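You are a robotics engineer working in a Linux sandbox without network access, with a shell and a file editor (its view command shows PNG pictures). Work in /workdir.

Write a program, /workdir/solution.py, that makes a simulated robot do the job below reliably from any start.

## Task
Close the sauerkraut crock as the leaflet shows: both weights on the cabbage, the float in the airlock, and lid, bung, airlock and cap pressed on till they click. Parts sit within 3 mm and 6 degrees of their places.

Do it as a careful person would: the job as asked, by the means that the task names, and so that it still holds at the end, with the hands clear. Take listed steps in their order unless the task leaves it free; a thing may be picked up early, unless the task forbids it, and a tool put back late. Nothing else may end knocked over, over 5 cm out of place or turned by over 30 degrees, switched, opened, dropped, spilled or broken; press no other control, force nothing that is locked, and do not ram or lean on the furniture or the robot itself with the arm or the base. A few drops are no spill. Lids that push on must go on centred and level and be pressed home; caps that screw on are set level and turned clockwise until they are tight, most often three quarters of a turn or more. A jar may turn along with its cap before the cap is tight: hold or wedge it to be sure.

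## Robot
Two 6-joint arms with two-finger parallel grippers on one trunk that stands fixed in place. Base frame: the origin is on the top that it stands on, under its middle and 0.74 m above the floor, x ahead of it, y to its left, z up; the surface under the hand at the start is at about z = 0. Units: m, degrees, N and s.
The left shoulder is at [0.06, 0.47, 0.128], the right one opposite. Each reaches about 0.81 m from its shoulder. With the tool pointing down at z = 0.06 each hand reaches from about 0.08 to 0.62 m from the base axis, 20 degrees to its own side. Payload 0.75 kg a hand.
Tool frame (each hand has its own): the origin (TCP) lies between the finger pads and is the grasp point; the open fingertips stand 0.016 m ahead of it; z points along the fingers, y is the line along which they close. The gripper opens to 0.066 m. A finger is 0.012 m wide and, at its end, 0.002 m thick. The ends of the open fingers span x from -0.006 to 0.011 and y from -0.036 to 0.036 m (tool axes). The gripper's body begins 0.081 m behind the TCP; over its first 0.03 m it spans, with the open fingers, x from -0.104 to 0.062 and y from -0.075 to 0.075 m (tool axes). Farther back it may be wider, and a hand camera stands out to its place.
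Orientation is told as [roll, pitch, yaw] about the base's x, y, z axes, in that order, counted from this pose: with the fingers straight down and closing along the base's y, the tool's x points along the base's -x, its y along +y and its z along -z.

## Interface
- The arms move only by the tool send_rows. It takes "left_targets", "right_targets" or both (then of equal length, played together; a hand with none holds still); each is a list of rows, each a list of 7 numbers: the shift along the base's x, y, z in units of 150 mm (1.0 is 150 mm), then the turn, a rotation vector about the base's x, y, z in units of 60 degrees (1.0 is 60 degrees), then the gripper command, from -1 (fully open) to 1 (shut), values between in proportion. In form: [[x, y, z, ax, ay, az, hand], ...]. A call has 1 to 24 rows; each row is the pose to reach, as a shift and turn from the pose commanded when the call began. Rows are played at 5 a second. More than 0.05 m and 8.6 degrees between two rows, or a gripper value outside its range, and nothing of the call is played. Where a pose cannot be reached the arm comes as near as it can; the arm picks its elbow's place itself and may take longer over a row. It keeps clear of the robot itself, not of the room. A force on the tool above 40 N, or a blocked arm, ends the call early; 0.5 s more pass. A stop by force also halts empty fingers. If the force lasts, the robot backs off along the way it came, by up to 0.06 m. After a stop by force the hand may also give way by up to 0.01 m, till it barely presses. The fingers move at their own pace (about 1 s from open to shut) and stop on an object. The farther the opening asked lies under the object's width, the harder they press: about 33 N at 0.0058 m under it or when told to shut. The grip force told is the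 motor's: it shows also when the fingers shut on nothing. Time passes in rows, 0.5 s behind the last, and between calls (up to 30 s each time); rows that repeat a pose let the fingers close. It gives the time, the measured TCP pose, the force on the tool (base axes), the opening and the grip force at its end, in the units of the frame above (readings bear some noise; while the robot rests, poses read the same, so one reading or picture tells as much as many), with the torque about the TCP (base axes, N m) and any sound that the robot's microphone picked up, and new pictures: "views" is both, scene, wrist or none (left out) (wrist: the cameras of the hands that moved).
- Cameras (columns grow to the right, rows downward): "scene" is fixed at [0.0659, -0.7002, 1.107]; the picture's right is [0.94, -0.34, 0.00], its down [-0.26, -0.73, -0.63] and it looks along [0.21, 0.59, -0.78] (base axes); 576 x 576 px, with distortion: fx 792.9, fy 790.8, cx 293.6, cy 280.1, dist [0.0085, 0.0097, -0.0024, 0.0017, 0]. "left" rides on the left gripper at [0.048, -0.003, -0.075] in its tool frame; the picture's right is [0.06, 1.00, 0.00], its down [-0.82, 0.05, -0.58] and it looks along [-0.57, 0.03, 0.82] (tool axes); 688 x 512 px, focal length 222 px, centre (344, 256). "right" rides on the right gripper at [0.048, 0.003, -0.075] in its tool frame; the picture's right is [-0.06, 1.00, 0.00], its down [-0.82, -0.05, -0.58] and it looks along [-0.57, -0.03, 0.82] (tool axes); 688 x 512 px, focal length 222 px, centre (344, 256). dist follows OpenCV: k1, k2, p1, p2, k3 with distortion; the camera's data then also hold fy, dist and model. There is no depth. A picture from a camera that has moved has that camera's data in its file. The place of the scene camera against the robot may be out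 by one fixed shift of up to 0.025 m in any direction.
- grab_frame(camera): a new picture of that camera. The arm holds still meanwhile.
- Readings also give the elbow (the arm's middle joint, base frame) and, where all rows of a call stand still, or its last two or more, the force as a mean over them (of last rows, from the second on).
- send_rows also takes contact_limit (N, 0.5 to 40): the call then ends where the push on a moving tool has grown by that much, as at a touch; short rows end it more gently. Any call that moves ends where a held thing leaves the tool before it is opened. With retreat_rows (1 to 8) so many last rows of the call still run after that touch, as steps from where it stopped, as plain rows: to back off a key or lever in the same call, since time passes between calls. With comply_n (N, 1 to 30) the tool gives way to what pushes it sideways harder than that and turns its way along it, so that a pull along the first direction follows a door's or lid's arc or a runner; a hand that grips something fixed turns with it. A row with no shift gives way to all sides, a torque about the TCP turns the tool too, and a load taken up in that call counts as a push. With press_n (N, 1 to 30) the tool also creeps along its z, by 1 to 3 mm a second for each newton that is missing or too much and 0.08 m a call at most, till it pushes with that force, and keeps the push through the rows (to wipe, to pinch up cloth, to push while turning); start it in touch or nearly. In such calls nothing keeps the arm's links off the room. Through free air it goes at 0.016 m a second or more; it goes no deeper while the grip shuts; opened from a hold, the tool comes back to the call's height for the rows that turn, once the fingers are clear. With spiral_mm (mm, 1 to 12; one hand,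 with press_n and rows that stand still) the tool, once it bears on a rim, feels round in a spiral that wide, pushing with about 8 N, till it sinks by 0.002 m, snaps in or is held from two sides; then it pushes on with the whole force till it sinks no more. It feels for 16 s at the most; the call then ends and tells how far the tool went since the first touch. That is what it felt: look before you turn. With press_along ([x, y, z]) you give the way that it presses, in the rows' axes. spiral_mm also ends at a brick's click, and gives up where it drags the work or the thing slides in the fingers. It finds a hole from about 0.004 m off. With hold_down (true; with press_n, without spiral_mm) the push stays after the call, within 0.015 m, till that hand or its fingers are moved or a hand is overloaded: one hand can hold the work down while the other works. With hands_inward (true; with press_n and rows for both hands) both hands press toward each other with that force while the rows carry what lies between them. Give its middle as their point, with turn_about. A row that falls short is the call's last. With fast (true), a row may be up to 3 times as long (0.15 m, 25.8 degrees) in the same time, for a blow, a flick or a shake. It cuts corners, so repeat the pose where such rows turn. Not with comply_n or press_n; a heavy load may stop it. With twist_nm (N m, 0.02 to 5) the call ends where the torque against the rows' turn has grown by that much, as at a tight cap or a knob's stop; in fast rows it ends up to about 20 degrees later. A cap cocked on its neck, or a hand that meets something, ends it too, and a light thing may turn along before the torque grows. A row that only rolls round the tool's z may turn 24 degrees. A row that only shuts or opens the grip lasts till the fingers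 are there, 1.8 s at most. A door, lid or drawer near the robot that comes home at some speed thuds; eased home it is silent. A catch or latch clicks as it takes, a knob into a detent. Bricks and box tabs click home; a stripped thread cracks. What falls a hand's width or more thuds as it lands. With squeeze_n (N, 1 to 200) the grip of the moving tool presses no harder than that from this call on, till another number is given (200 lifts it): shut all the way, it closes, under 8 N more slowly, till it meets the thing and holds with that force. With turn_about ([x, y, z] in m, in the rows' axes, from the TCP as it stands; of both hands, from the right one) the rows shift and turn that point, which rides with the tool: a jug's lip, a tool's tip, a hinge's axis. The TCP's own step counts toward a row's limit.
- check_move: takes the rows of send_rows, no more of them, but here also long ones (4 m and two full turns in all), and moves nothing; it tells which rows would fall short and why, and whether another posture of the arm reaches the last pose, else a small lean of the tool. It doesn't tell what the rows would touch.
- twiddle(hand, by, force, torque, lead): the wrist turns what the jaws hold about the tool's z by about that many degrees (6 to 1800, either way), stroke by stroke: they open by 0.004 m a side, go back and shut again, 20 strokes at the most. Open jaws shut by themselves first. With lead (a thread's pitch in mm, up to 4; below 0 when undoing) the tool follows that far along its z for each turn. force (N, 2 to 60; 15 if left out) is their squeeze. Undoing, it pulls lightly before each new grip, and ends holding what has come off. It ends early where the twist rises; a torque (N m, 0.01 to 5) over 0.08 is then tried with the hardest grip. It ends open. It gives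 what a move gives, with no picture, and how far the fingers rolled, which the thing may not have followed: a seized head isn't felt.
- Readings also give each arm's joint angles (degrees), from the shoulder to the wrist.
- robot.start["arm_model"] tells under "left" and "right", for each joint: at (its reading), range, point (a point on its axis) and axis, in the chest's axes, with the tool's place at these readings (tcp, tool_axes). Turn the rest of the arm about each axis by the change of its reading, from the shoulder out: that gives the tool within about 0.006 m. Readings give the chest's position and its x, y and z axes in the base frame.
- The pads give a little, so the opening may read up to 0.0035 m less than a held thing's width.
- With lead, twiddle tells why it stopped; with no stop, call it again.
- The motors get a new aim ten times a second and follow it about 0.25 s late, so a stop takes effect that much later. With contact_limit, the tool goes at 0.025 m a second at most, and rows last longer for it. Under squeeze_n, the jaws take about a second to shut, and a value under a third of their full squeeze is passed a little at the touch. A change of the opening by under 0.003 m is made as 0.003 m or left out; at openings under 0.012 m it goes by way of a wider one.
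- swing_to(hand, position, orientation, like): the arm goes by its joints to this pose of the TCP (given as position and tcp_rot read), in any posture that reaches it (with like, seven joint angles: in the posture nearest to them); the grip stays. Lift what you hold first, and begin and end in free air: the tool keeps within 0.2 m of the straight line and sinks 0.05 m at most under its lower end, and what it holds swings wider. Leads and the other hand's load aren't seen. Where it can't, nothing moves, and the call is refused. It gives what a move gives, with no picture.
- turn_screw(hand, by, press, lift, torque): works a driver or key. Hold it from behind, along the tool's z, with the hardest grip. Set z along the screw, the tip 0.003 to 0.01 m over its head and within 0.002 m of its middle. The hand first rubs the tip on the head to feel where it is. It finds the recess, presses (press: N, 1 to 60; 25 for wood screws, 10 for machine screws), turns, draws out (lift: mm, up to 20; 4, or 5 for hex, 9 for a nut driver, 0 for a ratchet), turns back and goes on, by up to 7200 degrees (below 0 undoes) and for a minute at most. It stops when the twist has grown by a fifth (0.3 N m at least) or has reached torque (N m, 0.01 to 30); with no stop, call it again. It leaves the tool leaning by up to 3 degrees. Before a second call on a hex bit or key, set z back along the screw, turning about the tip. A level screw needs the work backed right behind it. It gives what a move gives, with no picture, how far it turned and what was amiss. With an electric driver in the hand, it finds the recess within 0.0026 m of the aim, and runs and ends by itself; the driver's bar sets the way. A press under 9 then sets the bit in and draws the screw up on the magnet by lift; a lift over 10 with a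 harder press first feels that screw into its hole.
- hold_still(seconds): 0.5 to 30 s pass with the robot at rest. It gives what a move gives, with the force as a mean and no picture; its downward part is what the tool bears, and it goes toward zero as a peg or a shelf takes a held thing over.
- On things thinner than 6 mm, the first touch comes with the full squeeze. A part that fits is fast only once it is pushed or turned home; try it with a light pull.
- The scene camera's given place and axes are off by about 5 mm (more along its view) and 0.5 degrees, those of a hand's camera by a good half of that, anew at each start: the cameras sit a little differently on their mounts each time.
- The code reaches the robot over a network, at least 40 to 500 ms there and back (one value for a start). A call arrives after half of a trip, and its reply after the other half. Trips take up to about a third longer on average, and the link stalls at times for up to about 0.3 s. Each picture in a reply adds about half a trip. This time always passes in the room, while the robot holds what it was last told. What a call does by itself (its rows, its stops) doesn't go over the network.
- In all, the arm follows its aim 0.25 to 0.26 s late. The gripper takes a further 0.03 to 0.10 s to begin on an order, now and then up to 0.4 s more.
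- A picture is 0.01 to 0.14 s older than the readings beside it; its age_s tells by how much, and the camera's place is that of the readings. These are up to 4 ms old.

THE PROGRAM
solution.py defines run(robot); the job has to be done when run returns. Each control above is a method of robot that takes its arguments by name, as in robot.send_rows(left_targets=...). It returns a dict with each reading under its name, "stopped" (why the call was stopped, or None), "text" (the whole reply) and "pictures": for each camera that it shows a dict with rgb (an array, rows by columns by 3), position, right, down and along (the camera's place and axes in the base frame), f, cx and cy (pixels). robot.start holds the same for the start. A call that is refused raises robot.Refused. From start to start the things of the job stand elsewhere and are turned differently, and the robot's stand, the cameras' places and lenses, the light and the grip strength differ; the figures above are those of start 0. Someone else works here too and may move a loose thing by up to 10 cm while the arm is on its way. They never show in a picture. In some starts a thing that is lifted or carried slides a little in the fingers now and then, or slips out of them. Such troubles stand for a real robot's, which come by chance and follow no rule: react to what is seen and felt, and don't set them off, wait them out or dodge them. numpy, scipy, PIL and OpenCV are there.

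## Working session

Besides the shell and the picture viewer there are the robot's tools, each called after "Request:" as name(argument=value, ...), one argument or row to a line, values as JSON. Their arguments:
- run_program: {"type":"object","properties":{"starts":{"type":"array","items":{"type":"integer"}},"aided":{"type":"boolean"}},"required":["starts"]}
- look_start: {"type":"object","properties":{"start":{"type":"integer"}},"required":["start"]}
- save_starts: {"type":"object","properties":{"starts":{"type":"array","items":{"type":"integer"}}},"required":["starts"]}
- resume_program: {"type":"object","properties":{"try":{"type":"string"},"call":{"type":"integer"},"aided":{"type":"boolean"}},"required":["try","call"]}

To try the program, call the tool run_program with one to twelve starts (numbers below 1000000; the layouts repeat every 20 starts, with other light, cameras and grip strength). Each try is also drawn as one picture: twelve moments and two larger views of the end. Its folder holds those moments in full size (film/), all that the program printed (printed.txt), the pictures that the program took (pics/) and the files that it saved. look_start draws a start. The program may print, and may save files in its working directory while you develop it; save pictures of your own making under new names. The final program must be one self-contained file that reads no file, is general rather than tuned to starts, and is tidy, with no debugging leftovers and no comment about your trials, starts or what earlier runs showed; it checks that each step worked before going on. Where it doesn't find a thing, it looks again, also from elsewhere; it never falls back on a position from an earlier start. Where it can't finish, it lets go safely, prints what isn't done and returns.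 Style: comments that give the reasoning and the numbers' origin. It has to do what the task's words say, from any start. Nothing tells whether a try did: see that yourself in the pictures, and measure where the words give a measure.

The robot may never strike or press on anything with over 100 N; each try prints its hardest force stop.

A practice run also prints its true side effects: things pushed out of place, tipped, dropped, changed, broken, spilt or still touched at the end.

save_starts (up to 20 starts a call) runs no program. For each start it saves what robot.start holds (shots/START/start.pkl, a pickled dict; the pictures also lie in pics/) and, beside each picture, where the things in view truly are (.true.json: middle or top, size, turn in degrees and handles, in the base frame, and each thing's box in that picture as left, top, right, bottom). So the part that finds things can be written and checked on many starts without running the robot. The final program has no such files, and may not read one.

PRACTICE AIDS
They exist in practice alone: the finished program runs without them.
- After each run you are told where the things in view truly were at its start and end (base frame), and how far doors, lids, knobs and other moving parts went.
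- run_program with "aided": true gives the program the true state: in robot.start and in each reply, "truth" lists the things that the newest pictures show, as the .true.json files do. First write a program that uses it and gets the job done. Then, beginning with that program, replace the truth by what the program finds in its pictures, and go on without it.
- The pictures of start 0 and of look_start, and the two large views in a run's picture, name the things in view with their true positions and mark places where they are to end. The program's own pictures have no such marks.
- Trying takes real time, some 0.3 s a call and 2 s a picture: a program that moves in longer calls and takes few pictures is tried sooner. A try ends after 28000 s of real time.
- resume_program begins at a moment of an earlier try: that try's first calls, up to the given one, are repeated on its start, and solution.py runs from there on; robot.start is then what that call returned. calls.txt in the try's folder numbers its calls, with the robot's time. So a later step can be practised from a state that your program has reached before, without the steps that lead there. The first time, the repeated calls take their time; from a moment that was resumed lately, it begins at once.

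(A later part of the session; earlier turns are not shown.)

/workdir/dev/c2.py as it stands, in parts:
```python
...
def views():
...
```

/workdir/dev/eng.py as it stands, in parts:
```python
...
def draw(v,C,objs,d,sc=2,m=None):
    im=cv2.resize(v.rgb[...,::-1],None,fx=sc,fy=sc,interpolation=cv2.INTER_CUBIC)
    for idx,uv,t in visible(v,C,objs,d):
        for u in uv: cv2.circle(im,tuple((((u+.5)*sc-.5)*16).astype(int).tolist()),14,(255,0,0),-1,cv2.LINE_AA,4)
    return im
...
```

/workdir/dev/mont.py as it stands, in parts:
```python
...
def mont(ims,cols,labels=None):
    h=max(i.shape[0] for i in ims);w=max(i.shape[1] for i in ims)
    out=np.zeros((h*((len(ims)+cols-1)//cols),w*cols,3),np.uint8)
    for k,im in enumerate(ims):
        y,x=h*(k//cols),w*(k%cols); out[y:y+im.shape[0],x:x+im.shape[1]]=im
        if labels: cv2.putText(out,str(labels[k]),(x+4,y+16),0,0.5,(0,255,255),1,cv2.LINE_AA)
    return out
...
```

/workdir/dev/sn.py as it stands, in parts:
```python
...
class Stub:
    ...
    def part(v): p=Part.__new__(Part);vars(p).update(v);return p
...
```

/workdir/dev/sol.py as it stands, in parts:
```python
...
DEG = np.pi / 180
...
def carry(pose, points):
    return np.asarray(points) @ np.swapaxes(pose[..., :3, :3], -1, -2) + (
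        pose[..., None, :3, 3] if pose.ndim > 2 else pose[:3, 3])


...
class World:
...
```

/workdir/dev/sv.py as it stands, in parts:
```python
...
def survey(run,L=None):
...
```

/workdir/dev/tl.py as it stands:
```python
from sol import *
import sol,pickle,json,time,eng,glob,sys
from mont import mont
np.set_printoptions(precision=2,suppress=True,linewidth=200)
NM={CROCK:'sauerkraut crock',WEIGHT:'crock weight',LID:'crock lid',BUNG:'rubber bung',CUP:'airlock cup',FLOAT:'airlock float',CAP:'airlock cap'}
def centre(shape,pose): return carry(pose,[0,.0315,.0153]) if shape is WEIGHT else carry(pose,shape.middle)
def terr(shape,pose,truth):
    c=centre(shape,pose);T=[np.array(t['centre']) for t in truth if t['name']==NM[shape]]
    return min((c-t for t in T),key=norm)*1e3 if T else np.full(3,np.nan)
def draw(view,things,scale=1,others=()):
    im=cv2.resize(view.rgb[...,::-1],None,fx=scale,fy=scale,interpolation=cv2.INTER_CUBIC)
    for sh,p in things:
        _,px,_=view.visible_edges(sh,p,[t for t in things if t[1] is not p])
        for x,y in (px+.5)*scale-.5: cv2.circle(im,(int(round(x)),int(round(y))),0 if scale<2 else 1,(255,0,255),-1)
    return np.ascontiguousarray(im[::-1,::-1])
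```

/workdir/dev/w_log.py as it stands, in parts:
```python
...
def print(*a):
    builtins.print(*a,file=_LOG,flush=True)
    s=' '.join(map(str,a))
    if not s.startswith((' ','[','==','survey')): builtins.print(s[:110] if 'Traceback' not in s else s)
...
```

```bash
cd /workdir/dev && cat replay.py rp2.py sv.py eng.py | head -150; for r in 031 032 033 036; do for d in ../runs/${r}_*; do echo "$(basename $d) $(grep -m1 '   left dq' $d/detail.txt | sed 's/.*sd//' | cut -c1-110)"; echo "             $(grep -m1 '   right dq' $d/detail.txt | sed 's/.*sd//' | cut -c1-110)"; done; done | head -100
```

```text
# replays a logged run through the current ../solution.py (open loop)
import sys,os,glob,eng
sys.path.insert(0,'/workdir');import solution
run=glob.glob(f'/workdir/runs/{sys.argv[1]}*')[0];L=eng.loadlog(sys.argv[1])
class Fake:
    class Refused(Exception): pass
    def __init__(s): s.start=L[0][2];s.i=0
    def __getattr__(s,name):
        def f(**kw):
            s.i+=1;assert L[s.i][0]==name,(s.i,name,L[s.i][0]);return L[s.i][2]
        return f
os.makedirs('/workdir/tmp/rp',exist_ok=True);os.chdir('/workdir/tmp/rp');solution.run(Fake())
exec(open('replay.py').read().split("os.makedirs")[0])
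import io,contextlib,numpy as np
from solution import *
os.makedirs('/workdir/tmp/rp',exist_ok=True);os.chdir('/workdir/tmp/rp')
Ws=[];_i=World.__init__
def ini(s): _i(s);Ws.append(s)
World.__init__=ini
calls={};_r=World.record
def rec(s,view,part,result): _r(s,view,part,result);calls[id(part.sightings[-1][2])]=(view.call[0],result.support,result.seen)
World.record=rec
with contextlib.redirect_stdout(io.StringIO()),contextlib.redirect_stderr(io.StringIO()): solution.run(Fake())
W=Ws[0];rows={}
for p in W.parts+W.past:
    for side,q,seen,w in p.sightings:
        m=to_twist(inv(p.pose)@W.camera(side,q)@seen);c=calls[id(seen)]
        rows.setdefault((c[0],side[0]),[]).append(f'{p.shape.name[:3]} {m@w@m:.0f}/{c[1]:.2f}')
for k in sorted(rows): print(k,' '.join(rows[k]))
# offline survey from a run's logged pictures
from tl import *
class Stub:
    class Refused(Exception): pass
def survey(run,L=None):
    L=L or eng.loadlog(run);r=Stub();r.start=L[0][2];job=Job(r);pics=[(i,l[2]) for i,l in enumerate(L) if l[0]=='grab_frame']
    state={'i':0};job.views=[]
    def picture(arm):
        i,rep=pics[state['i']];state['i']+=1
        last=[l[2] for l in L[:i] if 'left_position' in l[2]][-1]
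        for a in job.arms: a.read(last)
        v=job.view_of(arm,rep['pictures'][arm.side]);v.call=i;job.views.append(v);return v
    job.picture=picture;job.travel=lambda *a:None
    job.survey();T=[]
    for l in L[:pics[state['i']-1][0]+1]:
        for t in l[2].get('truth') or []:
            if not any(u['name']==t['name'] and norm(np.subtract(u['centre'],t['centre']))<.005 for u in T): T.append(t)
    job.truth=T;job.L=L;return job
if __name__=='__main__':
    job=survey(sys.argv[1])
    for p in job.world.parts: print(p.shape.name,p.middle,len(p.sightings),terr(p.shape,p.pose,job.truth))
import pickle, glob, json, numpy as np, cv2
from scipy.spatial.transform import Rotation as Rot
from scipy.optimize import least_squares
from scipy.ndimage import gaussian_filter1d
np.set_printoptions(precision=4,suppress=True,linewidth=170)
R0=np.diag([-1.,1,-1])
def rv(v): return Rot.from_rotvec(v).as_matrix()
def logr(R): return Rot.from_matrix(R).as_rotvec()
def eul(r): return Rot.from_euler('xyz',r,degrees=True).as_matrix()@R0
def T(R,p):
    M=np.eye(4);M[:3,:3]=R;M[:3,3]=p;return M
inv=np.linalg.inv
def ap(M,P): return P@M[:3,:3].T+M[:3,3]
def loadlog(run):
    L=pickle.load(open(glob.glob(f'/workdir/runs/{run}*/log.pkl')[0],'rb'))
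    for n,kw,d in L:
        for c,p in d['pictures'].items(): p['rgb']=cv2.imdecode(p['rgb'],1)[...,::-1].copy()
    return L
class View:
    def __init__(s,p):
        s.rgb=p['rgb'];s.img=p['rgb'].astype(np.float32);s.f=p['f'];s.fy=p.get('fy',p['f']);s.c=np.array([p['cx'],p['cy']])-0.5
        R=np.array([p['right'],p['down'],p['along']]).T;u,_,vt=np.linalg.svd(R);s.pose=T(u@vt,p['position'])
        s.dist=p.get('dist')
        s.dark=cv2.dilate((cv2.GaussianBlur(s.img,(0,0),1).max(2)<55).astype(np.uint8),np.ones((7,7)))
    def proj(s,Pc):
        x=Pc[...,:2]/np.maximum(Pc[...,2:],1e-3)
        if s.dist is not None:
            k1,k2,p1,p2,k3=s.dist;r2=np.minimum((x**2).sum(-1,keepdims=True),4);a,b=x[...,:1],x[...,1:]
            x=x*(1+k1*r2+k2*r2**2)+np.concatenate([2*p1*a*b+p2*(r2+2*a*a),p1*(r2+2*b*b)+2*p2*a*b],-1)
        return x*[s.f,s.fy]+s.c
def circ(r,z,n,a0=0,a1=2*np.pi,c=(0,0)):
    a=a0+(np.arange(n)+.5)*(a1-a0)/n
    return np.c_[c[0]+r*np.cos(a),c[1]+r*np.sin(a),np.full(n,z)],np.c_[-np.sin(a),np.cos(a),0*a]
def line(a,b,n):
    a,b=np.array(a,float),np.array(b,float);t=(np.arange(n)[:,None]+.5)/n
    return a+t*(b-a),np.tile((b-a)/np.linalg.norm(b-a),(n,1))
def sil(r,z0,z1,eye,n):
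    d=np.hypot(*eye[:2]);a=np.arctan2(eye[1],eye[0]);b=np.arccos(min(r/d,1))
    return [line([r*np.cos(a+s*b),r*np.sin(a+s*b),z0],[r*np.cos(a+s*b),r*np.sin(a+s*b),z1],n) for s in(-1,1)]
D=dict(cR=.078,cH=.135,cr=.064,cl=.125,cb=.075,cz=.09,
 lR=.078,lH=.036,l1=.02,l0=.008,lc=.021,lh=.013,lp=.063,
 bR=.018,bH=.026,b0=.014,bp=.0125,bh=.0055,
 fR=.0115,fH=.036,kR=.022,kH=.016,
 uR=.0185,uH=.077,u0=.022,us=.005,ui=.0165,
 wR=.062,wc=.002,wt=.015,wH=.031,wl=.023,ww=.006,wy=.027)
def model(name,d,eye):
    """edges, inside"""
    def rev(solids,circles,cyl):
        E=[circ(r,z,int(24+r*900)) for r,z in circles]
        for r,z0,z1 in cyl: E+=sil(r,z0,z1,eye,int(3+(z1-z0)*200))
        def ins(P,m=3e-4):
            r=np.hypot(P[...,0],P[...,1]);z=P[...,2]
            return np.any([(r>a+m*(a>0)-1e-9)&(r<b-m)&(z>z0+m)&(z<z1-m) for a,b,z0,z1 in solids],0)
        return E,ins
    g=type('o',(),d)
    if name=='sauerkraut crock':
        return rev([(g.cr,g.cR,g.cl,g.cH),(g.cr,g.cb,0,g.cl+.001),(0,g.cr+.001,0,g.cz)],[(g.cR,g.cH),(g.cr,g.cH),(g.cR,g.cl),(g.cr,g.cz)],[(g.cb,0.02,.11)])
    if name=='crock lid':
        return rev([(g.lh,g.lR,g.l0,g.l1),(g.lh,g.lc,0,g.lH),(g.lh,g.lp,0,g.l1)],[(g.lR,g.l1),(g.lR,g.l0),(g.lc,g.lH),(g.lh,g.lH),(g.lc,g.l1)],[(g.lc,g.l1,g.lH)])
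    if name=='rubber bung':
        return rev([(g.bh,g.bR,g.b0,g.bH),(g.bh,g.bp,0,g.bH)],[(g.bR,g.bH),(g.bR,g.b0),(g.bh,g.bH),(g.bp,0)],[(g.bR,g.b0,g.bH)])
    if name=='airlock float':
        return rev([(0,g.fR,0,g.fH)],[(g.fR,g.fH),(g.fR,0)],[(g.fR,0,g.fH)])
    if name=='airlock cap':
        return rev([(0,g.kR,0,g.kH)],[(g.kR,g.kH),(g.kR,0)],[(g.kR,0,g.kH)])
    if name=='airlock cup':
        return rev([(g.ui,g.uR,g.u0,g.uH),(0,g.uR,g.u0,g.u0+.003),(0,g.us,0,g.u0+.002)],[(g.uR,g.uH),(g.uR,g.u0)],[(g.uR,g.u0,g.uH),(g.us,0.003,g.u0)])
    if name=='crock weight':
        a=np.arcsin(g.wc/g.wR);h=g.wR*np.cos(a);E=[]
        for z in(g.wt,0): E+=[circ(g.wR,z,40,a,np.pi-a),line([-h,g.wc,z],[h,g.wc,z],26)]
        c=[(-g.wl,g.wy-g.ww),(g.wl,g.wy-g.ww),(g.wl,g.wy+g.ww),(-g.wl,g.wy+g.ww)]
        for i in range(4): E.append(line([*c[i],g.wH],[*c[(i+1)%4],g.wH],3 if i%2 else 10))
        def ins(P,m=3e-4):
            x,y,z=P[...,0],P[...,1],P[...,2]
            return (np.hypot(x,y)<g.wR-m)&(y>g.wc+m)&(z>m)&(z<g.wt-m)|(abs(x)<g.wl-m)&(abs(y-g.wy)<g.ww-m)&(z>m)&(z<g.wH-m)
        return E,ins
def pose_of(t,d=D):
    c=np.array(t['centre']);Rz=rv([0,0,np.radians(t['yaw'])]);n=t['name']
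    if n=='airlock cup' and t['tilt']>80:
        R=Rz@rv([0,-np.pi/2,0]);c[2]=d['uR'];return T(R,c-R[:,2]*d['uH']/2)
    c[2]=t['foot_top_z'][0]
    if n=='crock weight': c-=Rz[:,1]*(d['wR']+d['wc'])/2
    return T(Rz,c)
NAMES=['sauerkraut crock','crock lid','rubber bung','airlock float','airlock cap','airlock cup','crock weight']
def pts(name,d,eye):
    E,ins=model(name,d,eye)
    return np.vstack([e[0] for e in E]),np.vstack([e[1] for e in E]),ins
def visible(v,C,objs,d):
    """objs: list (name,pose); returns idx lists"""
    out=[];st=np.r_[np.arange(.0006,.01,.0008),np.arange(.01,.2,.003)]
    M=[pts(n,d,ap(inv(p),C[:3,3])) for n,p in objs]
    for (n,p),(P,Tn,_) in zip(objs,M):
        W=ap(p,P);ray=C[:3,3]-W;ray/=np.linalg.norm(ray,axis=1)[:,None];S=W[:,None]+ray[:,None]*st[:,None]
        hid=np.any([m[2](ap(inv(p2),S)).any(1) for (n2,p2),m in zip(objs,M)],0)
        Pc=ap(inv(C),W);uv=v.proj(Pc);h,w=v.dark.shape
        ok=~hid&(Pc[:,2]>.02)&(uv[:,0]>4)&(uv[:,1]>4)&(uv[:,0]<w-5)&(uv[:,1]<h-5)
        if n!='rubber bung': ok[ok]&=v.dark[uv[ok,1].round().astype(int),uv[ok,0].round().astype(int)]==0
        t=v.proj(ap(inv(C)@p,P+1e-4*Tn))-uv;t/=np.linalg.norm(t,axis=1)[:,None]+1e-12
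        out.append((np.flatnonzero(ok),uv[ok],t[ok]))
    return out
031_start390  [0.16, 0.09, 0.13, 0.03, 0.1, 0.4] mount [-0.1  0.9 -0.7]mm [ 0.2 -0.   0. ]deg base [-0.8 -1.1  2. ] 1.0
              [0.16, 0.08, 0.12, 0.03, 0.09, 0.4] mount [-0.8  1.  -0.9]mm [-0.1  0.1  0. ]deg base [ 0.7  1.1 -0.3] 1.0
031_start391  [0.16, 0.08, 0.13, 0.03, 0.1, 0.4] mount [ 0.7  1.  -0.1]mm [ 0.1 -0.1  0. ]deg base [0.8 2.3 2. ] 1.0
              [0.16, 0.09, 0.14, 0.03, 0.1, 0.4] mount [-0.4  0.8 -1.1]mm [-0.1  0.  -0. ]deg base [-0.8 -2.3  0.1] 1.0
031_start394  [0.17, 0.1, 0.14, 0.04, 0.09, 0.4] mount [-1.   0.6 -2. ]mm [0.  0.1 0. ]deg base [-0.6 -0.5 -0.3] 1.0
              [0.17, 0.09, 0.13, 0.03, 0.1, 0.4] mount [-0.3  0.8 -1.1]mm [-0.2  0.  -0.1]deg base [ 0.6  0.5 -0.9] 1.0
031_start395  [0.16, 0.09, 0.13, 0.03, 0.09, 0.4] mount [-0.3  1.1  0.2]mm [ 0.2  0.1 -0. ]deg base [-2.3  2.1 -0.1] 0.99
              [0.16, 0.08, 0.12, 0.03, 0.1, 0.4] mount [ 0.6  0.9 -0.1]mm [-0.2 -0.1 -0. ]deg base [ 2.3 -2.  -0.1] 1.0
031_start396  [0.15, 0.07, 0.11, 0.03, 0.09, 0.4] mount [ 0.4  0.9 -0.5]mm [ 0.2 -0.1 -0. ]deg base [-1.2  1.6  2.3] 1.0
              [0.15, 0.08, 0.13, 0.02, 0.09, 0.4] mount [-0.2  1.  -0.1]mm [-0.2  0.   0. ]deg base [ 0.6 -0.5  1.5] 1.0
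031_start397  [0.16, 0.1, 0.14, 0.03, 0.1, 0.4] mount [-0.2  1.1 -0.8]mm [ 0.1  0.  -0. ]deg base [-0.  -1.2  0.5] 1.0
              [0.16, 0.08, 0.1, 0.03, 0.08, 0.4] mount [-0.6  1.  -0.4]mm [-0.2  0.2  0.1]deg base [-0.   1.  -0.9] 1.0
031_start400  [0.16, 0.09, 0.13, 0.03, 0.1, 0.4] mount [-0.5  0.9 -1.4]mm [ 0.1  0.2 -0. ]deg base [-0.5 -0.7 -2. ] 1.0
              [0.17, 0.11, 0.18, 0.03, 0.12, 0.4] mount [-0.4  1.4 -1. ]mm [-0.1  0.1  0. ]deg base [ 0.5  0.6 -0.9] 0.99
031_start401  [0.17, 0.1, 0.16, 0.03, 0.12, 0.4] mount [ 0.   0.6 -0.4]mm [ 0.1  0.1 -0.1]deg base [-0.9 -1.4  1.4] 1.0
              [0.17, 0.1, 0.16, 0.03, 0.11, 0.4] mount [-0.2  1.  -1.8]mm [-0.2  0.  -0. ]deg base [0.7 1.4 1.1] 0.99
031_start402  [0.16, 0.09, 0.12, 0.03, 0.09, 0.4] mount [0.2 0.5 0.1]mm [-0.  -0.1  0. ]deg base [-0.5 -0.7  0.2] 1.0
              [0.17, 0.1, 0.15, 0.03, 0.11, 0.4] mount [-1.1  0.6 -1.7]mm [-0.2  0.1 -0.1]deg base [0.6 0.1 1. ] 1.0
031_start403  [0.15, 0.08, 0.12, 0.03, 0.09, 0.4] mount [0.2 1.1 0.5]mm [ 0.2 -0.1 -0. ]deg base [0.5 1.6 1.6] 1.0
              [0.15, 0.07, 0.09, 0.03, 0.08, 0.4] mount [-0.8  1.1 -1.1]mm [-0.1  0.2 -0. ]deg base [-0.9 -1.6 -2.2] 1.0
031_start404  [0.16, 0.07, 0.11, 0.03, 0.09, 0.4] mount [0.1 1.  0.4]mm [ 0.3 -0.1 -0.1]deg base [-0.2  0.4  1.2] 1.0
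              [0.16, 0.09, 0.14, 0.03, 0.1, 0.4] mount [-0.3  1.1 -0. ]mm [-0.1 -0.   0. ]deg base [ 0.1 -0.3 -0. ] 1.0
031_start405  [0.16, 0.09, 0.14, 0.03, 0.11, 0.4] mount [-0.6  0.9  0.2]mm [ 0.2  0.1 -0. ]deg base [ 1.1 -0.3  1.6] 1.0
              [0.16, 0.09, 0.13, 0.03, 0.09, 0.4] mount [-0.6  1.2 -1. ]mm [-0.1  0.2 -0. ]deg base [-0.9  0.4  0.1] 1.0
032_start406  [0.17, 0.1, 0.15, 0.03, 0.11, 0.4] mount [-0.9  1.2 -1.2]mm [0.2 0.2 0. ]deg base [ 0.2 -0.7 -0.5] 0.97
              [0.16, 0.09, 0.14, 0.03, 0.1, 0.4] mount [-0.7  0.9 -1.1]mm [-0.1  0.2 -0. ]deg base [-0.   0.6 -0.6] 1.0
032_start407  [0.17, 0.11, 0.16, 0.04, 0.12, 0.4] mount [0.1 0.5 0.1]mm [ 0.1 -0.1  0. ]deg base [-1.   1.9  0.6] 0.97
              [0.17, 0.11, 0.17, 0.04, 0.12, 0.4] mount [-0.2  0.6  0.1]mm [-0.2 -0.   0. ]deg base [ 0.7 -1.9  0.2] 1.0
032_start408  [0.16, 0.09, 0.13, 0.03, 0.1, 0.4] mount [ 0.8  0.4 -0.1]mm [ 0.1 -0.2 -0. ]deg base [0.6 1.1 1.3] 1.0
              [0.16, 0.08, 0.12, 0.03, 0.08, 0.4] mount [-0.8  0.7 -0.2]mm [-0.2  0.1  0. ]deg base [-0.5 -1.3  1.1] 0.99
032_start409  [0.16, 0.08, 0.12, 0.02, 0.09, 0.4] mount [-0.3  1.  -0.6]mm [0.1 0.  0. ]deg base [0.8 2.5 1.4] 1.0
              [0.16, 0.08, 0.11, 0.03, 0.09, 0.4] mount [ 0.3  1.5 -0.3]mm [-0.  -0.1  0. ]deg base [-0.9 -2.4  0.6] 1.0
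032_start410  [0.16, 0.09, 0.13, 0.03, 0.09, 0.4] mount [-0.   0.8  0.2]mm [ 0.2 -0.   0. ]deg base [-0.6 -0.7  1.6] 1.0
              [0.16, 0.08, 0.12, 0.03, 0.09, 0.4] mount [-0.7  1.  -0.5]mm [-0.2  0.1  0. ]deg base [0.6 0.7 0.6] 1.0
032_start411  [0.16, 0.08, 0.13, 0.03, 0.1, 0.4] mount [0.5 1.2 0.1]mm [ 0.2 -0.1  0. ]deg base [0.8 1.2 1.3] 1.0
              [0.16, 0.09, 0.14, 0.02, 0.11, 0.4] mount [-0.2  0.9 -0.6]mm [-0.1  0.  -0. ]deg base [-0.9 -1.1  0.7] 0.99
032_start412  [0.16, 0.09, 0.13, 0.03, 0.1, 0.4] mount [-0.7  1.  -0.8]mm [ 0.2 -0.1 -0. ]deg base [-0.8 -0.2 -1.5] 1.0
              [0.16, 0.08, 0.14, 0.03, 0.1, 0.4] mount [-0.1  0.8 -0.3]mm [-0.3  0.   0.1]deg base [ 1.   0.3 -0.7] 0.99
032_start413  [0.17, 0.11, 0.15, 0.04, 0.1, 0.4] mount [-0.9  0.6 -0. ]mm [ 0.1 -0.   0. ]deg base [-0.7  1.3 -0.1] 0.99
              [0.17, 0.11, 0.16, 0.03, 0.11, 0.4] mount [ 0.3  1.2 -0.1]mm [-0.1  0.   0. ]deg base [ 0.7 -1.2  0.6] 0.99
032_start414  [0.17, 0.1, 0.14, 0.04, 0.09, 0.4] mount [-0.7  0.3 -0.9]mm [0.  0.1 0. ]deg base [-0.7 -0.9 -0.1] 1.0
              [0.17, 0.08, 0.12, 0.02, 0.09, 0.4] mount [-0.2  0.8 -0.3]mm [-0.2 -0.  -0. ]deg base [ 0.6  0.9 -1.3] 1.0
032_start417  [0.16, 0.09, 0.13, 0.03, 0.09, 0.4] mount [-0.3  1.  -0.2]mm [ 0.2 -0.1 -0. ]deg base [0.  0.2 1. ] 1.0
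              [0.16, 0.09, 0.14, 0.03, 0.1, 0.4] mount [-0.7  0.8 -0.7]mm [-0.1  0.3  0.1]deg base [-0.1 -0.3  0.1] 1.0
032_start418  [0.17, 0.09, 0.14, 0.03, 0.11, 0.4] mount [-0.5  1.1 -1.6]mm [ 0.1  0.2 -0. ]deg base [-0.7  1.6  0.3] 0.99
              [0.16, 0.08, 0.11, 0.03, 0.09, 0.4] mount [-0.1  1.1 -0.6]mm [-0.   0.1 -0.1]deg base [ 0.8 -1.6  1.1] 1.0
032_start419  [0.16, 0.08, 0.12, 0.03, 0.09, 0.4] mount [-0.   0.9  0.8]mm [ 0.3  0.  -0. ]deg base [1.5 2.2 0.2] 1.0
              [0.16, 0.08, 0.13, 0.02, 0.1, 0.4] mount [-0.3  1.  -1. ]mm [-0.  0. -0.]deg base [-1.5 -2.1 -1.4] 1.0
033_start422  [0.16, 0.08, 0.12, 0.03, 0.09, 0.4] mount [ 0.3  0.7 -0.2]mm [ 0.1 -0.1  0. ]deg base [-0.7 -0.9  1.6] 1.0
              [0.16, 0.09, 0.13, 0.03, 0.1, 0.4] mount [-1.1  0.8 -1.1]mm [-0.3  0.1 -0.1]deg base [0.7 0.5 0.4] 1.0
033_start423  [0.16, 0.08, 0.12, 0.02, 0.08, 0.4] mount [0.4 1.2 0. ]mm [ 0.3 -0.1 -0. ]deg base [0.7 2.  0.9] 1.0
              [0.16, 0.07, 0.1, 0.03, 0.08, 0.4] mount [-0.6  1.3 -0.6]mm [-0.2  0.2 -0. ]deg base [-0.7 -2.  -0.6] 1.0
033_start426  [0.17, 0.09, 0.12, 0.03, 0.09, 0.4] mount [-0.9  1.  -1.2]mm [0.1 0.1 0. ]deg base [-0.1  0.1 -1.3] 1.0
              [0.16, 0.09, 0.14, 0.03, 0.1, 0.4] mount [-0.4  0.7 -0.3]mm [-0.3  0.2 -0. ]deg base [ 0.1 -0.2  0. ] 0.99
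033_start427  [0.17, 0.1, 0.15, 0.04, 0.11, 0.4] mount [-0.2  0.4 -0.5]mm [0.1 0.1 0. ]deg base [-1.   0.9  0.9] 1.0
              [0.17, 0.1, 0.13, 0.03, 0.09, 0.4] mount [-0.4  0.6  0.3]mm [-0.2  0.1  0. ]deg base [ 0.9 -1.1 -0.2] 1.0
033_start428  [0.15, 0.09, 0.14, 0.03, 0.1, 0.4] mount [ 0.6  0.6 -0.3]mm [ 0.1 -0.2  0. ]deg base [0.6 0.4 1.2] 1.0
              [0.15, 0.08, 0.12, 0.03, 0.09, 0.4] mount [-0.8  0.9 -0.7]mm [-0.2  0.2  0. ]deg base [ 0.1 -0.   1. ] 1.0
033_start431  [0.16, 0.08, 0.1, 0.03, 0.08, 0.4] mount [ 0.7  0.7 -0.2]mm [ 0.1 -0.2  0. ]deg base [0.7 2.7 1.7] 1.0
              [0.16, 0.09, 0.13, 0.02, 0.1, 0.4] mount [-0.1  0.9 -0. ]mm [-0.2 -0.1 -0. ]deg base [-0.8 -2.7  0.2] 1.0
033_start433  [0.17, 0.1, 0.14, 0.04, 0.09, 0.4] mount [-0.9  0.5 -0.8]mm [0.2 0.1 0. ]deg base [-0.8  0.9  0.1] 1.0
              [0.17, 0.11, 0.17, 0.03, 0.12, 0.4] mount [ 0.   1.  -0.8]mm [-0.2 -0.   0. ]deg base [ 0.8 -0.8  0.1] 1.0
033_start434  [0.17, 0.1, 0.13, 0.04, 0.08, 0.4] mount [-0.7  0.7 -0.8]mm [0.1 0.2 0. ]deg base [-0.6 -0.6 -0.4] 1.0
              [0.17, 0.08, 0.12, 0.02, 0.09, 0.4] mount [-0.2  1.  -0.1]mm [-0.1  0.1 -0. ]deg base [ 0.6  0.5 -0.1] 1.0
033_start435  [0.16, 0.09, 0.13, 0.03, 0.09, 0.4] mount [-0.6  1.  -0.4]mm [ 0.3  0.2 -0. ]deg base [-2.3  2.5 -0. ] 1.0
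              [0.16, 0.07, 0.11, 0.03, 0.09, 0.4] mount [0.5 0.9 0.3]mm [-0.1 -0.2 -0. ]deg base [ 2.4 -2.4  0.3] 1.0
033_start436  [0.15, 0.08, 0.11, 0.03, 0.09, 0.4] mount [0.6 0.6 0. ]mm [ 0.1  0.1 -0. ]deg base [-0.7  1.3  2.2] 1.0
              [0.15, 0.08, 0.12, 0.03, 0.09, 0.4] mount [ 0.1  0.9 -0.6]mm [-0.2  0.   0. ]deg base [ 0.1 -1.2  1.2] 1.0
033_start438  [0.17, 0.09, 0.15, 0.03, 0.11, 0.4] mount [-0.3  1.1 -1.7]mm [ 0.2  0.1 -0. ]deg base [-0.7  1.1  0.8] 1.0
              [0.16, 0.08, 0.12, 0.03, 0.09, 0.4] mount [-0.1  1.2 -0.6]mm [-0.1 -0.  -0.1]deg base [ 0.7 -1.1  1.4] 0.99
033_start439  [0.16, 0.08, 0.12, 0.03, 0.09, 0.4] mount [ 0.1  1.1 -0.9]mm [0.1 0.1 0. ]deg base [1.6 1.5 0.2] 0.99
              [0.16, 0.08, 0.12, 0.02, 0.09, 0.4] mount [-0.4  1.  -0.1]mm [-0.1  0.  -0. ]deg base [-1.5 -1.7 -0.8] 1.0
036_start460  [0.16, 0.08, 0.12, 0.02, 0.08, 0.4] mount [-0.3  0.9 -0.4]mm [ 0.1  0.1 -0. ]deg base [-0.4 -0.3 -0.6] 1.0
              [0.16, 0.08, 0.12, 0.03, 0.1, 0.4] mount [-0.5  1.  -0.6]mm [-0.1  0.1  0. ]deg base [ 0.5  0.3 -1. ] 1.0
036_start461  [0.17, 0.09, 0.13, 0.03, 0.11, 0.4] mount [ 0.1  0.7 -0.7]mm [ 0.2 -0.1 -0.1]deg base [-1.  -0.8  1.2] 1.0
              [0.16, 0.09, 0.16, 0.03, 0.11, 0.4] mount [-0.1  1.   0.1]mm [-0.  0. -0.]deg base [0.8 0.8 1.4] 1.0
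036_start463  [0.16, 0.08, 0.12, 0.03, 0.09, 0.4] mount [-0.2  1.1 -0. ]mm [ 0.2 -0.  -0. ]deg base [0.8 2.1 1.4] 1.0
              [0.16, 0.08, 0.11, 0.03, 0.09, 0.4] mount [-0.7  1.3 -0.9]mm [-0.1  0.1 -0. ]deg base [-0.6 -2.2 -0.8] 1.0
036_start465  [0.16, 0.09, 0.14, 0.03, 0.11, 0.4] mount [-0.5  1.1 -0.2]mm [ 0.3  0.1 -0. ]deg base [ 1.1 -0.3  1. ] 1.0
              [0.16, 0.09, 0.13, 0.03, 0.09, 0.4] mount [-0.5  0.9 -1.2]mm [-0.1  0.2 -0. ]deg base [-1.   0.5  0. ] 1.0
036_start466  [0.16, 0.1, 0.14, 0.03, 0.11, 0.4] mount [-0.9  0.9 -1.4]mm [0.2 0.1 0. ]deg base [ 0.2 -1.  -0.9] 0.99
              [0.16, 0.1, 0.15, 0.03, 0.1, 0.4] mount [-0.4  0.7 -0.8]mm [-0.1  0.1 -0. ]deg base [ 0.1  0.8 -0. ] 0.97
036_start468  [0.16, 0.09, 0.13, 0.02, 0.09, 0.4] mount [ 0.9  0.5 -0.4]mm [ 0.1 -0.2 -0. ]deg base [0.7 0.4 0.7] 0.99
              [0.16, 0.07, 0.1, 0.02, 0.08, 0.4] mount [-0.7  0.9 -0.3]mm [-0.2  0.1  0. ]deg base [-0.6 -0.6  1.6] 0.97
036_start470  [0.16, 0.09, 0.12, 0.03, 0.08, 0.4] mount [ 0.1  0.9 -0.2]mm [0.2 0.1 0. ]deg base [-0.8 -0.7  0.8] 0.99
              [0.16, 0.08, 0.12, 0.03, 0.09, 0.4] mount [-0.6  1.1 -0.3]mm [-0.1  0.2  0. ]deg base [0.7 0.7 0.4] 1.0
036_start472  [0.16, 0.09, 0.13, 0.03, 0.1, 0.4] mount [-0.6  0.9 -0.5]mm [ 0.3  0.1 -0. ]deg base [-0.7  0.2 -1.9] 1.0
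              [0.16, 0.08, 0.14, 0.02, 0.11, 0.4] mount [-0.2  1.  -0.4]mm [-0.3  0.   0.1]deg base [ 0.8 -0.3 -1. ] 1.0
036_start473  [0.17, 0.1, 0.14, 0.04, 0.09, 0.4] mount [-0.7  1.  -0.7]mm [0.1 0.2 0. ]deg base [-0.7  0.3 -0.5] 0.99
              [0.17, 0.11, 0.16, 0.03, 0.11, 0.4] mount [0.2 1.3 0.6]mm [-0.1  0.1  0. ]deg base [ 0.7 -0.3  1.8] 1.0
036_start474  [0.28, 0.35, 0.48, 0.32, 0.46, 0.45] mount [-3.9 -0.9 -2.4]mm [ 2.  -1.2 -0. ]deg base [ 0.   1.4 -2.8] 1.0
              [0.2, 0.1, 0.13, 0.03, 0.09, 0.4] mount [-0.   0.7  0.2]mm [-0.2 -0.  -0. ]deg base [ 0.5 -1.7  0.5] 1.0
036_start477  [0.16, 0.09, 0.13, 0.03, 0.09, 0.4] mount [-0.3  0.9  0. ]mm [ 0.2  0.  -0. ]deg base [ 0.  -0.4  1.4] 1.0
              [0.16, 0.07, 0.1, 0.03, 0.08, 0.4] mount [-0.8  0.9 -0.4]mm [-0.2  0.1  0.1]deg base [-0.1  0.3  0.4] 1.0
036_start479  [0.16, 0.08, 0.11, 0.03, 0.1, 0.4] mount [0.3 1.  0.4]mm [ 0.2 -0.   0. ]deg base [1.4 2.  1.4] 1.0
              [0.16, 0.08, 0.12, 0.02, 0.09, 0.4] mount [-0.2  1.  -0.2]mm [-0.1 -0.  -0. ]deg base [-1.3 -2.  -1.6] 1.0
```

```bash
cd /workdir/dev && cat > y1.py <<'E'
from sv import *
_solve=World.solve;_rec=World.record
def rec(s,view,part,result):
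    print('  rec',view.side[0],getattr(view,'call','st'),part.shape.name,round(result.support,2),round(result.seen),np.round(carry(result.pose,part.shape.middle)*1e3));_rec(s,view,part,result)
World.record=rec
def solve(s):
    _solve(s);print('solve L',np.round(s.errors[:6]/DEG,1),np.round(s.errors[6:9]*1e3,1),np.round(s.errors[9:12]/DEG,1),'R',np.round(s.errors[15:21]/DEG,1))
World.solve=solve
job=survey(sys.argv[1])
for p in job.world.parts: print(p.shape.name,p.middle,len(p.sightings),terr(p.shape,p.pose,job.truth))
cv2.imwrite('/workdir/tmp/m.png',mont([draw(v,[(p.shape,p.pose) for p in job.world.parts],0.6) for v in job.views[:6]],3,[str(v.call) for v in job.views[:6]]))
E
python y1.py 036_start474
```

```text
solve L [0. 0. 0. 0. 0. 0.] [0. 0. 0.] [0. 0. 0.] R [0. 0. 0. 0. 0. 0.]
  rec r 19 crock 0.98 183 [193. -86.  64.]
  rec r 27 crock 0.94 211 [193. -86.  60.]
  rec r st crock 0.93 312 [202. -95.  63.]
  rec r 22 crock 0.92 251 [194. -84.  61.]
  rec r 25 crock 0.99 256 [185. -92.  65.]
  rec r 30 crock 0.89 187 [191. -82.  57.]
solve L [0. 0. 0. 0. 0. 0.] [0. 0. 0.] [0. 0. 0.] R [-0.  -0.   0.1  1.   0.9 -3. ]
solve L [0. 0. 0. 0. 0. 0.] [0. 0. 0.] [0. 0. 0.] R [-0.  -0.   0.1  1.   0.9 -3. ]
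  rec r st lid 1.0 177 [ 289. -334.   19.]
  rec r 22 lid 0.94 203 [ 291. -334.   19.]
  rec r 19 lid 0.92 204 [ 289. -335.   19.]
  rec r 27 lid 0.93 191 [ 290. -334.   18.]
  rec r 25 lid 0.96 89 [ 289. -333.   19.]
  rec r 32 lid 0.89 188 [ 290. -335.   18.]
  rec r 30 lid 0.66 100 [ 290. -333.   17.]
solve L [0. 0. 0. 0. 0. 0.] [0. 0. 0.] [0. 0. 0.] R [-0.  -0.  -0.   1.   1.  -2.9]
solve L [0. 0. 0. 0. 0. 0.] [0. 0. 0.] [0. 0. 0.] R [-0.  -0.  -0.   1.   1.  -2.9]
  rec l 10 weight 1.0 48 [357. -69.  11.]
solve L [-0.1  0.3  0.2  3.6 -0.9  1.2] [0.  0.  0.3] [ 0.  -0.1  0. ] R [-0.  -0.  -0.   1.   1.  -2.9]
solve L [-0.1  0.3  0.2  3.6 -0.9  1.2] [0.  0.  0.3] [ 0.  -0.1  0. ] R [-0.  -0.  -0.   1.   1.  -2.9]
  rec l 4 weight 0.96 50 [406.  75.   7.]
solve L [ 0.   0.2  0.2  1.  -1.  -0.5] [-0.   0.1  0.3] [ 0.2 -0.  -0. ] R [-0.  -0.  -0.   1.   1.  -2.9]
solve L [ 0.   0.2  0.2  1.  -1.  -0.5] [-0.   0.1  0.3] [ 0.2 -0.  -0. ] R [-0.  -0.  -0.   1.   1.  -2.9]
  rec r 22 cap 1.0 59 [ 508. -122.    9.]
solve L [ 0.   0.2  0.2  1.  -1.  -0.5] [-0.   0.1  0.3] [ 0.2 -0.  -0. ] R [-0.  -0.  -0.   1.   1.  -2.9]
solve L [ 0.   0.2  0.2  1.  -1.  -0.5] [-0.   0.1  0.3] [ 0.2 -0.  -0. ] R [-0.  -0.  -0.   1.   1.  -2.9]
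  rec r 19 bung 0.96 69 [236. 129.  12.]
solve L [ 0.   0.2  0.2  1.  -1.  -0.5] [-0.   0.1  0.3] [ 0.2 -0.  -0. ] R [-0.  -0.  -0.   1.   1.  -2.9]
solve L [ 0.   0.2  0.2  1.  -1.  -0.5] [-0.   0.1  0.3] [ 0.2 -0.  -0. ] R [-0.  -0.  -0.   1.   1.  -2.9]
  rec l 12 float 1.0 35 [ 99. 206.  11.]
solve L [-0.1  0.2  0.2  2.2 -1.1 -2.2] [0.  0.1 0.4] [ 0.4  0.1 -0. ] R [-0.  -0.  -0.   1.   1.  -2.9]
solve L [-0.1  0.2  0.2  2.2 -1.1 -2.2] [0.  0.1 0.4] [ 0.4  0.1 -0. ] R [-0.  -0.  -0.   1.   1.  -2.9]
  rec r 22 airlock 0.98 52 [ 512. -252.   24.]
solve L [-0.1  0.2  0.2  2.2 -1.1 -2.2] [0.  0.1 0.4] [ 0.4  0.1 -0. ] R [-0.   0.  -0.   0.9  1.  -2.9]
solve L [-0.1  0.2  0.2  2.2 -1.1 -2.2] [0.  0.1 0.4] [ 0.4  0.1 -0. ] R [-0.   0.  -0.   0.9  1.  -2.9]
  rec r st crock 0.92 311 [177. -95.  67.]
  rec r st lid 1.0 176 [ 290. -335.   19.]
  rec r st weight 0.86 27 [365. -54.   7.]
  rec r st weight 0.6 28 [383.  58.   7.]
  rec r st bung 0.96 65 [237. 128.  13.]
  rec r st airlock 0.93 37 [ 511. -253.   16.]
solve L [-1.5 -0.1  0.5  1.2  0.3 -2.5] [-3.5 -0.9 -0.4] [ 0.9 -0.8 -0. ] R [-0.   0.1 -0.4  0.9  1.2 -2.9]
  rec l 4 weight 0.96 50 [386.  63.   8.]
solve L [-1.5 -0.1  0.5  1.2  0.4 -2.5] [-3.5 -1.  -0.4] [ 0.9 -0.8 -0. ] R [ 0.   0.1 -0.4  0.9  1.2 -2.9]
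solve L [-1.5 -0.1  0.5  1.2  0.4 -2.5] [-3.5 -1.  -0.4] [ 0.9 -0.8 -0. ] R [ 0.   0.1 -0.4  0.9  1.2 -2.9]
  rec l 10 weight 1.0 49 [364. -59.   7.]
  rec l 10 float 0.94 37 [ 75. 215.  14.]
  rec l 10 airlock 0.79 55 [ 517. -249.   20.]
solve L [-1.1 -0.3  0.2  0.7  1.3 -1.6] [-4.4 -1.2 -0.9] [ 0.9 -1.1 -0. ] R [ 0.2  0.1 -0.4  0.9  1.2 -2.9]
  rec l 12 float 0.99 34 [ 75. 222.  18.]
solve L [-1.2 -0.3  0.2  0.6  1.3 -1.7] [-3.9 -1.2 -0.9] [ 0.9 -1.2 -0. ] R [ 0.3  0.1 -0.3  0.9  1.2 -2.9]
solve L [-1.2 -0.3  0.2  0.6  1.3 -1.7] [-3.9 -1.2 -0.9] [ 0.9 -1.2 -0. ] R [ 0.3  0.1 -0.3  0.9  1.2 -2.9]
solve L [-1.2 -0.3  0.2  0.6  1.3 -1.7] [-3.9 -1.2 -0.9] [ 0.9 -1.2 -0. ] R [ 0.3  0.1 -0.3  0.9  1.2 -2.9]
  rec r 19 crock 0.98 185 [176. -96.  68.]
  rec r 19 lid 0.92 204 [ 290. -335.   19.]
  rec r 19 weight 1.0 48 [361. -55.   8.]
  rec r 19 weight 0.79 16 [382.  61.   7.]
  rec r 19 cap 0.99 31 [ 508. -120.    8.]
  rec r 19 bung 0.96 69 [235. 129.  13.]
  rec r 19 airlock 0.91 34 [ 511. -251.   18.]
solve L [-1.7 -0.5  0.4  0.8  1.7 -2.2] [-4.2 -1.5 -1.3] [ 1.3 -1.3 -0. ] R [ 0.7  0.  -0.5  0.9  1.4 -2.9]
  rec r 22 crock 0.91 252 [174. -95.  67.]
  rec r 22 lid 0.93 203 [ 289. -334.   19.]
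  rec r 22 weight 1.0 52 [360. -53.   8.]
  rec r 22 weight 0.62 17 [377.  62.   8.]
  rec r 22 cap 1.0 59 [ 506. -118.    9.]
  rec r 22 bung 0.95 34 [231. 130.  13.]
  rec r 22 float 0.9 18 [ 79. 229.  17.]
  rec r 22 airlock 0.96 45 [ 512. -248.   20.]
solve L [-1.9 -0.9  0.7  0.6  2.3 -2.5] [-4.3 -1.4 -1.8] [ 1.9 -1.2 -0. ] R [ 1.4  0.1 -0.6  0.9  1.4 -2.9]
  rec r 25 crock 0.99 256 [169. -94.  68.]
  rec r 25 lid 0.95 88 [ 288. -331.   18.]
  rec r 25 weight 1.0 33 [354. -49.   8.]
  rec r 25 weight 0.72 38 [370.  67.   6.]
  rec r 25 cap 0.99 35 [ 502. -113.    8.]
  rec r 25 bung 0.95 77 [224. 131.  14.]
  rec r 25 airlock 0.89 40 [ 507. -244.   18.]
solve L [-2.  -0.9  0.8  0.7  2.4 -2.5] [-4.3 -1.4 -2.1] [ 1.9 -1.2 -0. ] R [ 1.4 -0.  -0.6  0.9  1.4 -2.9]
  rec r 27 crock 0.95 210 [169. -95.  68.]
  rec r 27 lid 0.93 192 [ 287. -332.   18.]
  rec r 27 airlock 0.92 88 [ 508. -243.   21.]
solve L [-1.9 -1.   0.8  0.7  2.4 -2.5] [-4.2 -1.4 -2.1] [ 2.  -1.2 -0. ] R [ 1.3  0.1 -0.7  0.9  1.5 -3. ]
  rec r 30 crock 0.91 194 [170. -95.  68.]
  rec r 30 lid 1.0 94 [ 289. -332.   19.]
  rec r 30 weight 1.0 48 [355. -49.   7.]
  rec r 30 weight 0.61 31 [372.  70.  10.]
  rec r 30 cap 0.99 43 [ 503. -113.    8.]
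  rec r 30 bung 0.88 26 [224. 132.  13.]
  rec r 30 float 0.96 15 [ 70. 228.  17.]
  rec r 30 airlock 0.83 91 [ 511. -244.   20.]
solve L [-1.8 -1.   0.9  0.7  2.3 -2.4] [-4.  -1.  -2.3] [ 2.  -1.2 -0. ] R [ 1.3  0.1 -0.4  0.9  1.3 -2.9]
  rec r 32 crock 0.84 87 [169. -95.  68.]
  rec r 32 lid 0.89 185 [ 287. -332.   19.]
  rec r 32 weight 0.99 37 [355. -50.   8.]
  rec r 32 cap 0.99 27 [ 501. -113.    8.]
  rec r 32 bung 0.84 21 [224. 131.  13.]
  rec r 32 airlock 0.81 42 [ 510. -244.   19.]
solve L [-1.8 -1.   0.9  0.7  2.3 -2.4] [-3.9 -0.9 -2.4] [ 2.  -1.2 -0. ] R [ 1.4  0.  -0.3  0.9  1.3 -2.9]
crock [ 0.17 -0.09  0.07] 7 [-13.02   2.41  -0.53]
lid [ 0.29 -0.33  0.02] 7 [-5.77  5.09  0.3 ]
weight [ 0.35 -0.05  0.01] 7 [-13.25   7.67  -0.47]
weight [0.37 0.07 0.01] 6 [-19.44 -14.19  -0.75]
cap [ 0.5  -0.11  0.01] 5 [-11.54  12.55   0.01]
bung [0.22 0.13 0.01] 6 [-19.01   5.04  -0.17]
float [0.07 0.23 0.02] 4 [-21.71  -0.96  -0.25]
airlock [ 0.51 -0.24  0.02] 8 [-8.15 11.73 -0.75]
```

View /workdir/tmp/m.png

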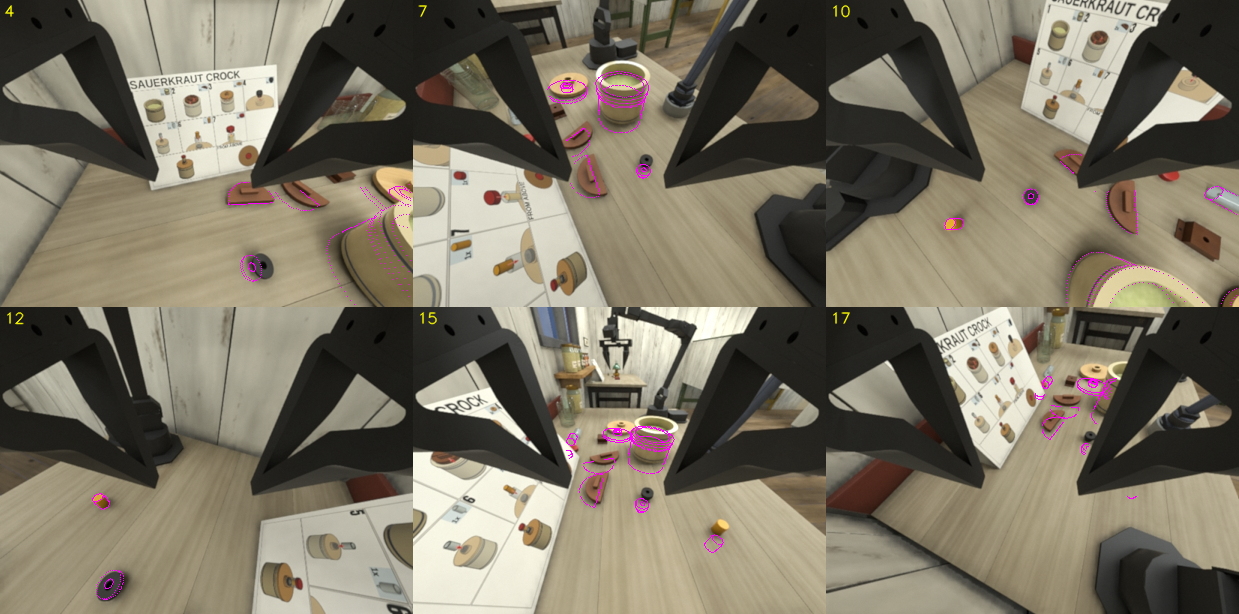

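```bash
cd /workdir/dev && grep -n "dq" ../runs/036_start474/detail.txt; tail -30 ../runs/036_start474/detail.txt | cut -c1-200; sed -n 150,170p w_log.py
```

```text
10:   left dq [-1.83, -0.98, 0.92, 0.71, 2.31, -2.37] sd [0.28, 0.35, 0.48, 0.32, 0.46, 0.45] mount [-3.9 -0.9 -2.4]mm [ 2.  -1.2 -0. ]deg base [ 0.   1.4 -2.8] 1.0
11:   right dq [1.35, 0.03, -0.34, 0.87, 1.28, -2.88] sd [0.2, 0.1, 0.13, 0.03, 0.09, 0.4] mount [-0.   0.7  0.2]mm [-0.2 -0.  -0. ]deg base [ 0.5 -1.7  0.5] 1.0
   lower 0.0 from [ 1.6 -0.  28.9] via [-0.1 -0.6 19.7] [ 0.2 -0.1  9.8] [0.  0.3 3.7] [-0.2 -0.4  0. ] ang [-0.5 -0.3 -0.1] F[0.8 2.1 2. ]
[421] t881 look r gap 22.4 | held float err[-10.   -0.2  -0. ] tilt 0.7/0 sup 0.97 slid [0.  0.  0.1]mm [ 0.  -0.1  0. ]deg
== insert float at 209.0 q [ 74. -17. 112.  -5.  48.   9.] lean 37
[423] t887 look r gap 22.4 | crock err[-7.4  0.6 -0.5] tilt 0.2/0 sup 0.96 | held float err[-8.2  0.4  0.3] tilt 0.3/0 sup 0.96 slid [ 0.   0.1 -0.1]mm [-0. -0. -0.]deg
   lower 0.4 from [-1.2 -0.5 31.4] via [-0.  -1.2 22.4] [ 1.3 -1.1 13.1] [ 0.3 -0.1  5.3] [-1.   0.3  0.9] [-0.7  0.1  0.4] ang [-0.1  0.3  0.2] F[-0.6  6.3  2.4]
[429] t895 look r gap 22.4 | crock err[-7.3  0.5 -0.5] tilt 0.2/0 sup 0.93 | held float err[-7.5  0.9  0. ] tilt 0.4/1 sup 0.96 slid [-0. -0.  0.]mm [-0.1  0.   0. ]deg
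   lower 0.4 from [-0.8  0.2 19.1] via [ 0.6 -0.9 11.5] [-0.4  0.2  5. ] [ 0.5 -0.3  1.9] [ 0.3 -0.8  0.4] ang [ 0.   0.1 -0.1] F[0.4 1.7 1. ]
   lower 0.2 from [ 0.3 -0.7  9.4] via [ 0.2 -0.1  2.5] [0.2 0.1 0.2] ang [ 0.4  0.1 -0.1] F[1.  6.1 2.9]
[439] t912 look r gap 66.1 | float err[-7.4  0.7 -0.1] tilt 0.0/0 sup 0.84
   sits float True [ 0.3 -0.9 -0. ]mm [  0.  -0. -20.]deg
== take cap right  2.4 lean 16 at [ 505. -123.    8.] to [174. -96. 217.]
[442] t920 look r gap 66.1 | cap err[-7.7  2.6  0.3] tilt 0.5/0 sup 1.0
[444] t922 look r gap 66.1 | cap err[-7.7  2.6  0.3] tilt 0.5/0 sup 0.99
   lower -0.2 from [-0.6  0.  31.1] via [-0.5  0.5 22.2] [-0.9  0.2 13.2] [-0.2  0.8  4.8] [-0.8  0.3 -0.2] ang [-0.3  0.2 -0.2] F[-0.5 -1.5  2.4]
[452] t934 look r gap 43.0 | held cap err[-7.6  2.5  0.9] tilt 0.6/0 sup 0.95 slid [ 0.1  0.  -0.1]mm [-0. -0. -0.]deg
== insert cap at 217.0 q [ 80.   5.  84. -16.  88.  83.] lean 15
[455] t941 look r gap 43.0 | crock err[-7.4  0.6 -0.5] tilt 0.2/0 sup 0.93 | held cap err[-8.5  0.9 -0.8] tilt 0.3/1 sup 0.93 slid [-0.1 -0.1  0.1]mm [-0.1  0.  -0. ]deg
   lower 0.2 from [ 0.5 -0.9 34.3] via [ 0.9 -0.4 26.1] [ 0.2 -0.3 16.5] [-0.4 -0.   8.3] [-0.6 -0.3  1.8] [-0.4  0.6  0.2] ang [-0.2  0.1 -0.3] F[0.9 8.4 3.6]
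[461] t949 look r gap 43.0 | crock err[-7.4  0.6 -0.5] tilt 0.2/0 sup 0.92 | held cap err[-8.4  1.   0.4] tilt 0.3/1 sup 0.95 slid [ 0.  0. -0.]mm [-0.  0.  0.]deg
   lower 0.7 from [-0.4  0.2 18. ] via [-0.6  0.2 11.7] [-0.8 -0.3  5. ] [0.1 0.1 0.7] ang [-0.2 -0.4  0.2] F[1.9 7.9 3.2]
   lower 2.1 from [0.1 0.1 3.2] via [-0.  -0.3  2.3] [ 0.  -0.1  2.2] [ 0.2 -0.1  2.1] ang [ 0.6 -0.5 -0. ] F[1.3 6.6 5.9]
     press [-0.5 -0.3 -0.2]mm [-0.1  0.1 -0.2]deg F[0.7 1.2 7.5] gap 42.7
     press [-1.2 -0.1 -0.3]mm [ 0.1  0.3 -0.2]deg F[ 2.4  4.5 14.2] gap 42.7
     press [-1.3 -0.2 -0.4]mm [ 0.1  0.4 -0.3]deg F[ 1.4  1.3 15.9] gap 42.7
  [472] send_rows: None ['heard: snap']
     press [-0.6 -0.2 -1.7]mm [ 0.   0.6 -0.4]deg F[ 1.9  1.6 18.3] gap 42.7
     press [-0.6 -0.2 -1.7]mm [-0.1  0.3 -0.3]deg F[1.  7.  6.2] gap 42.7
[477] t973 look r gap 65.5 | crock err[-7.9  0.7 -0.5] tilt 0.1/0 sup 0.92
The crock is closed.
END MB 273 cpu 77 t 978.5 calls 479
    except Exception: print(traceback.format_exc())
    finally: R.save()
```

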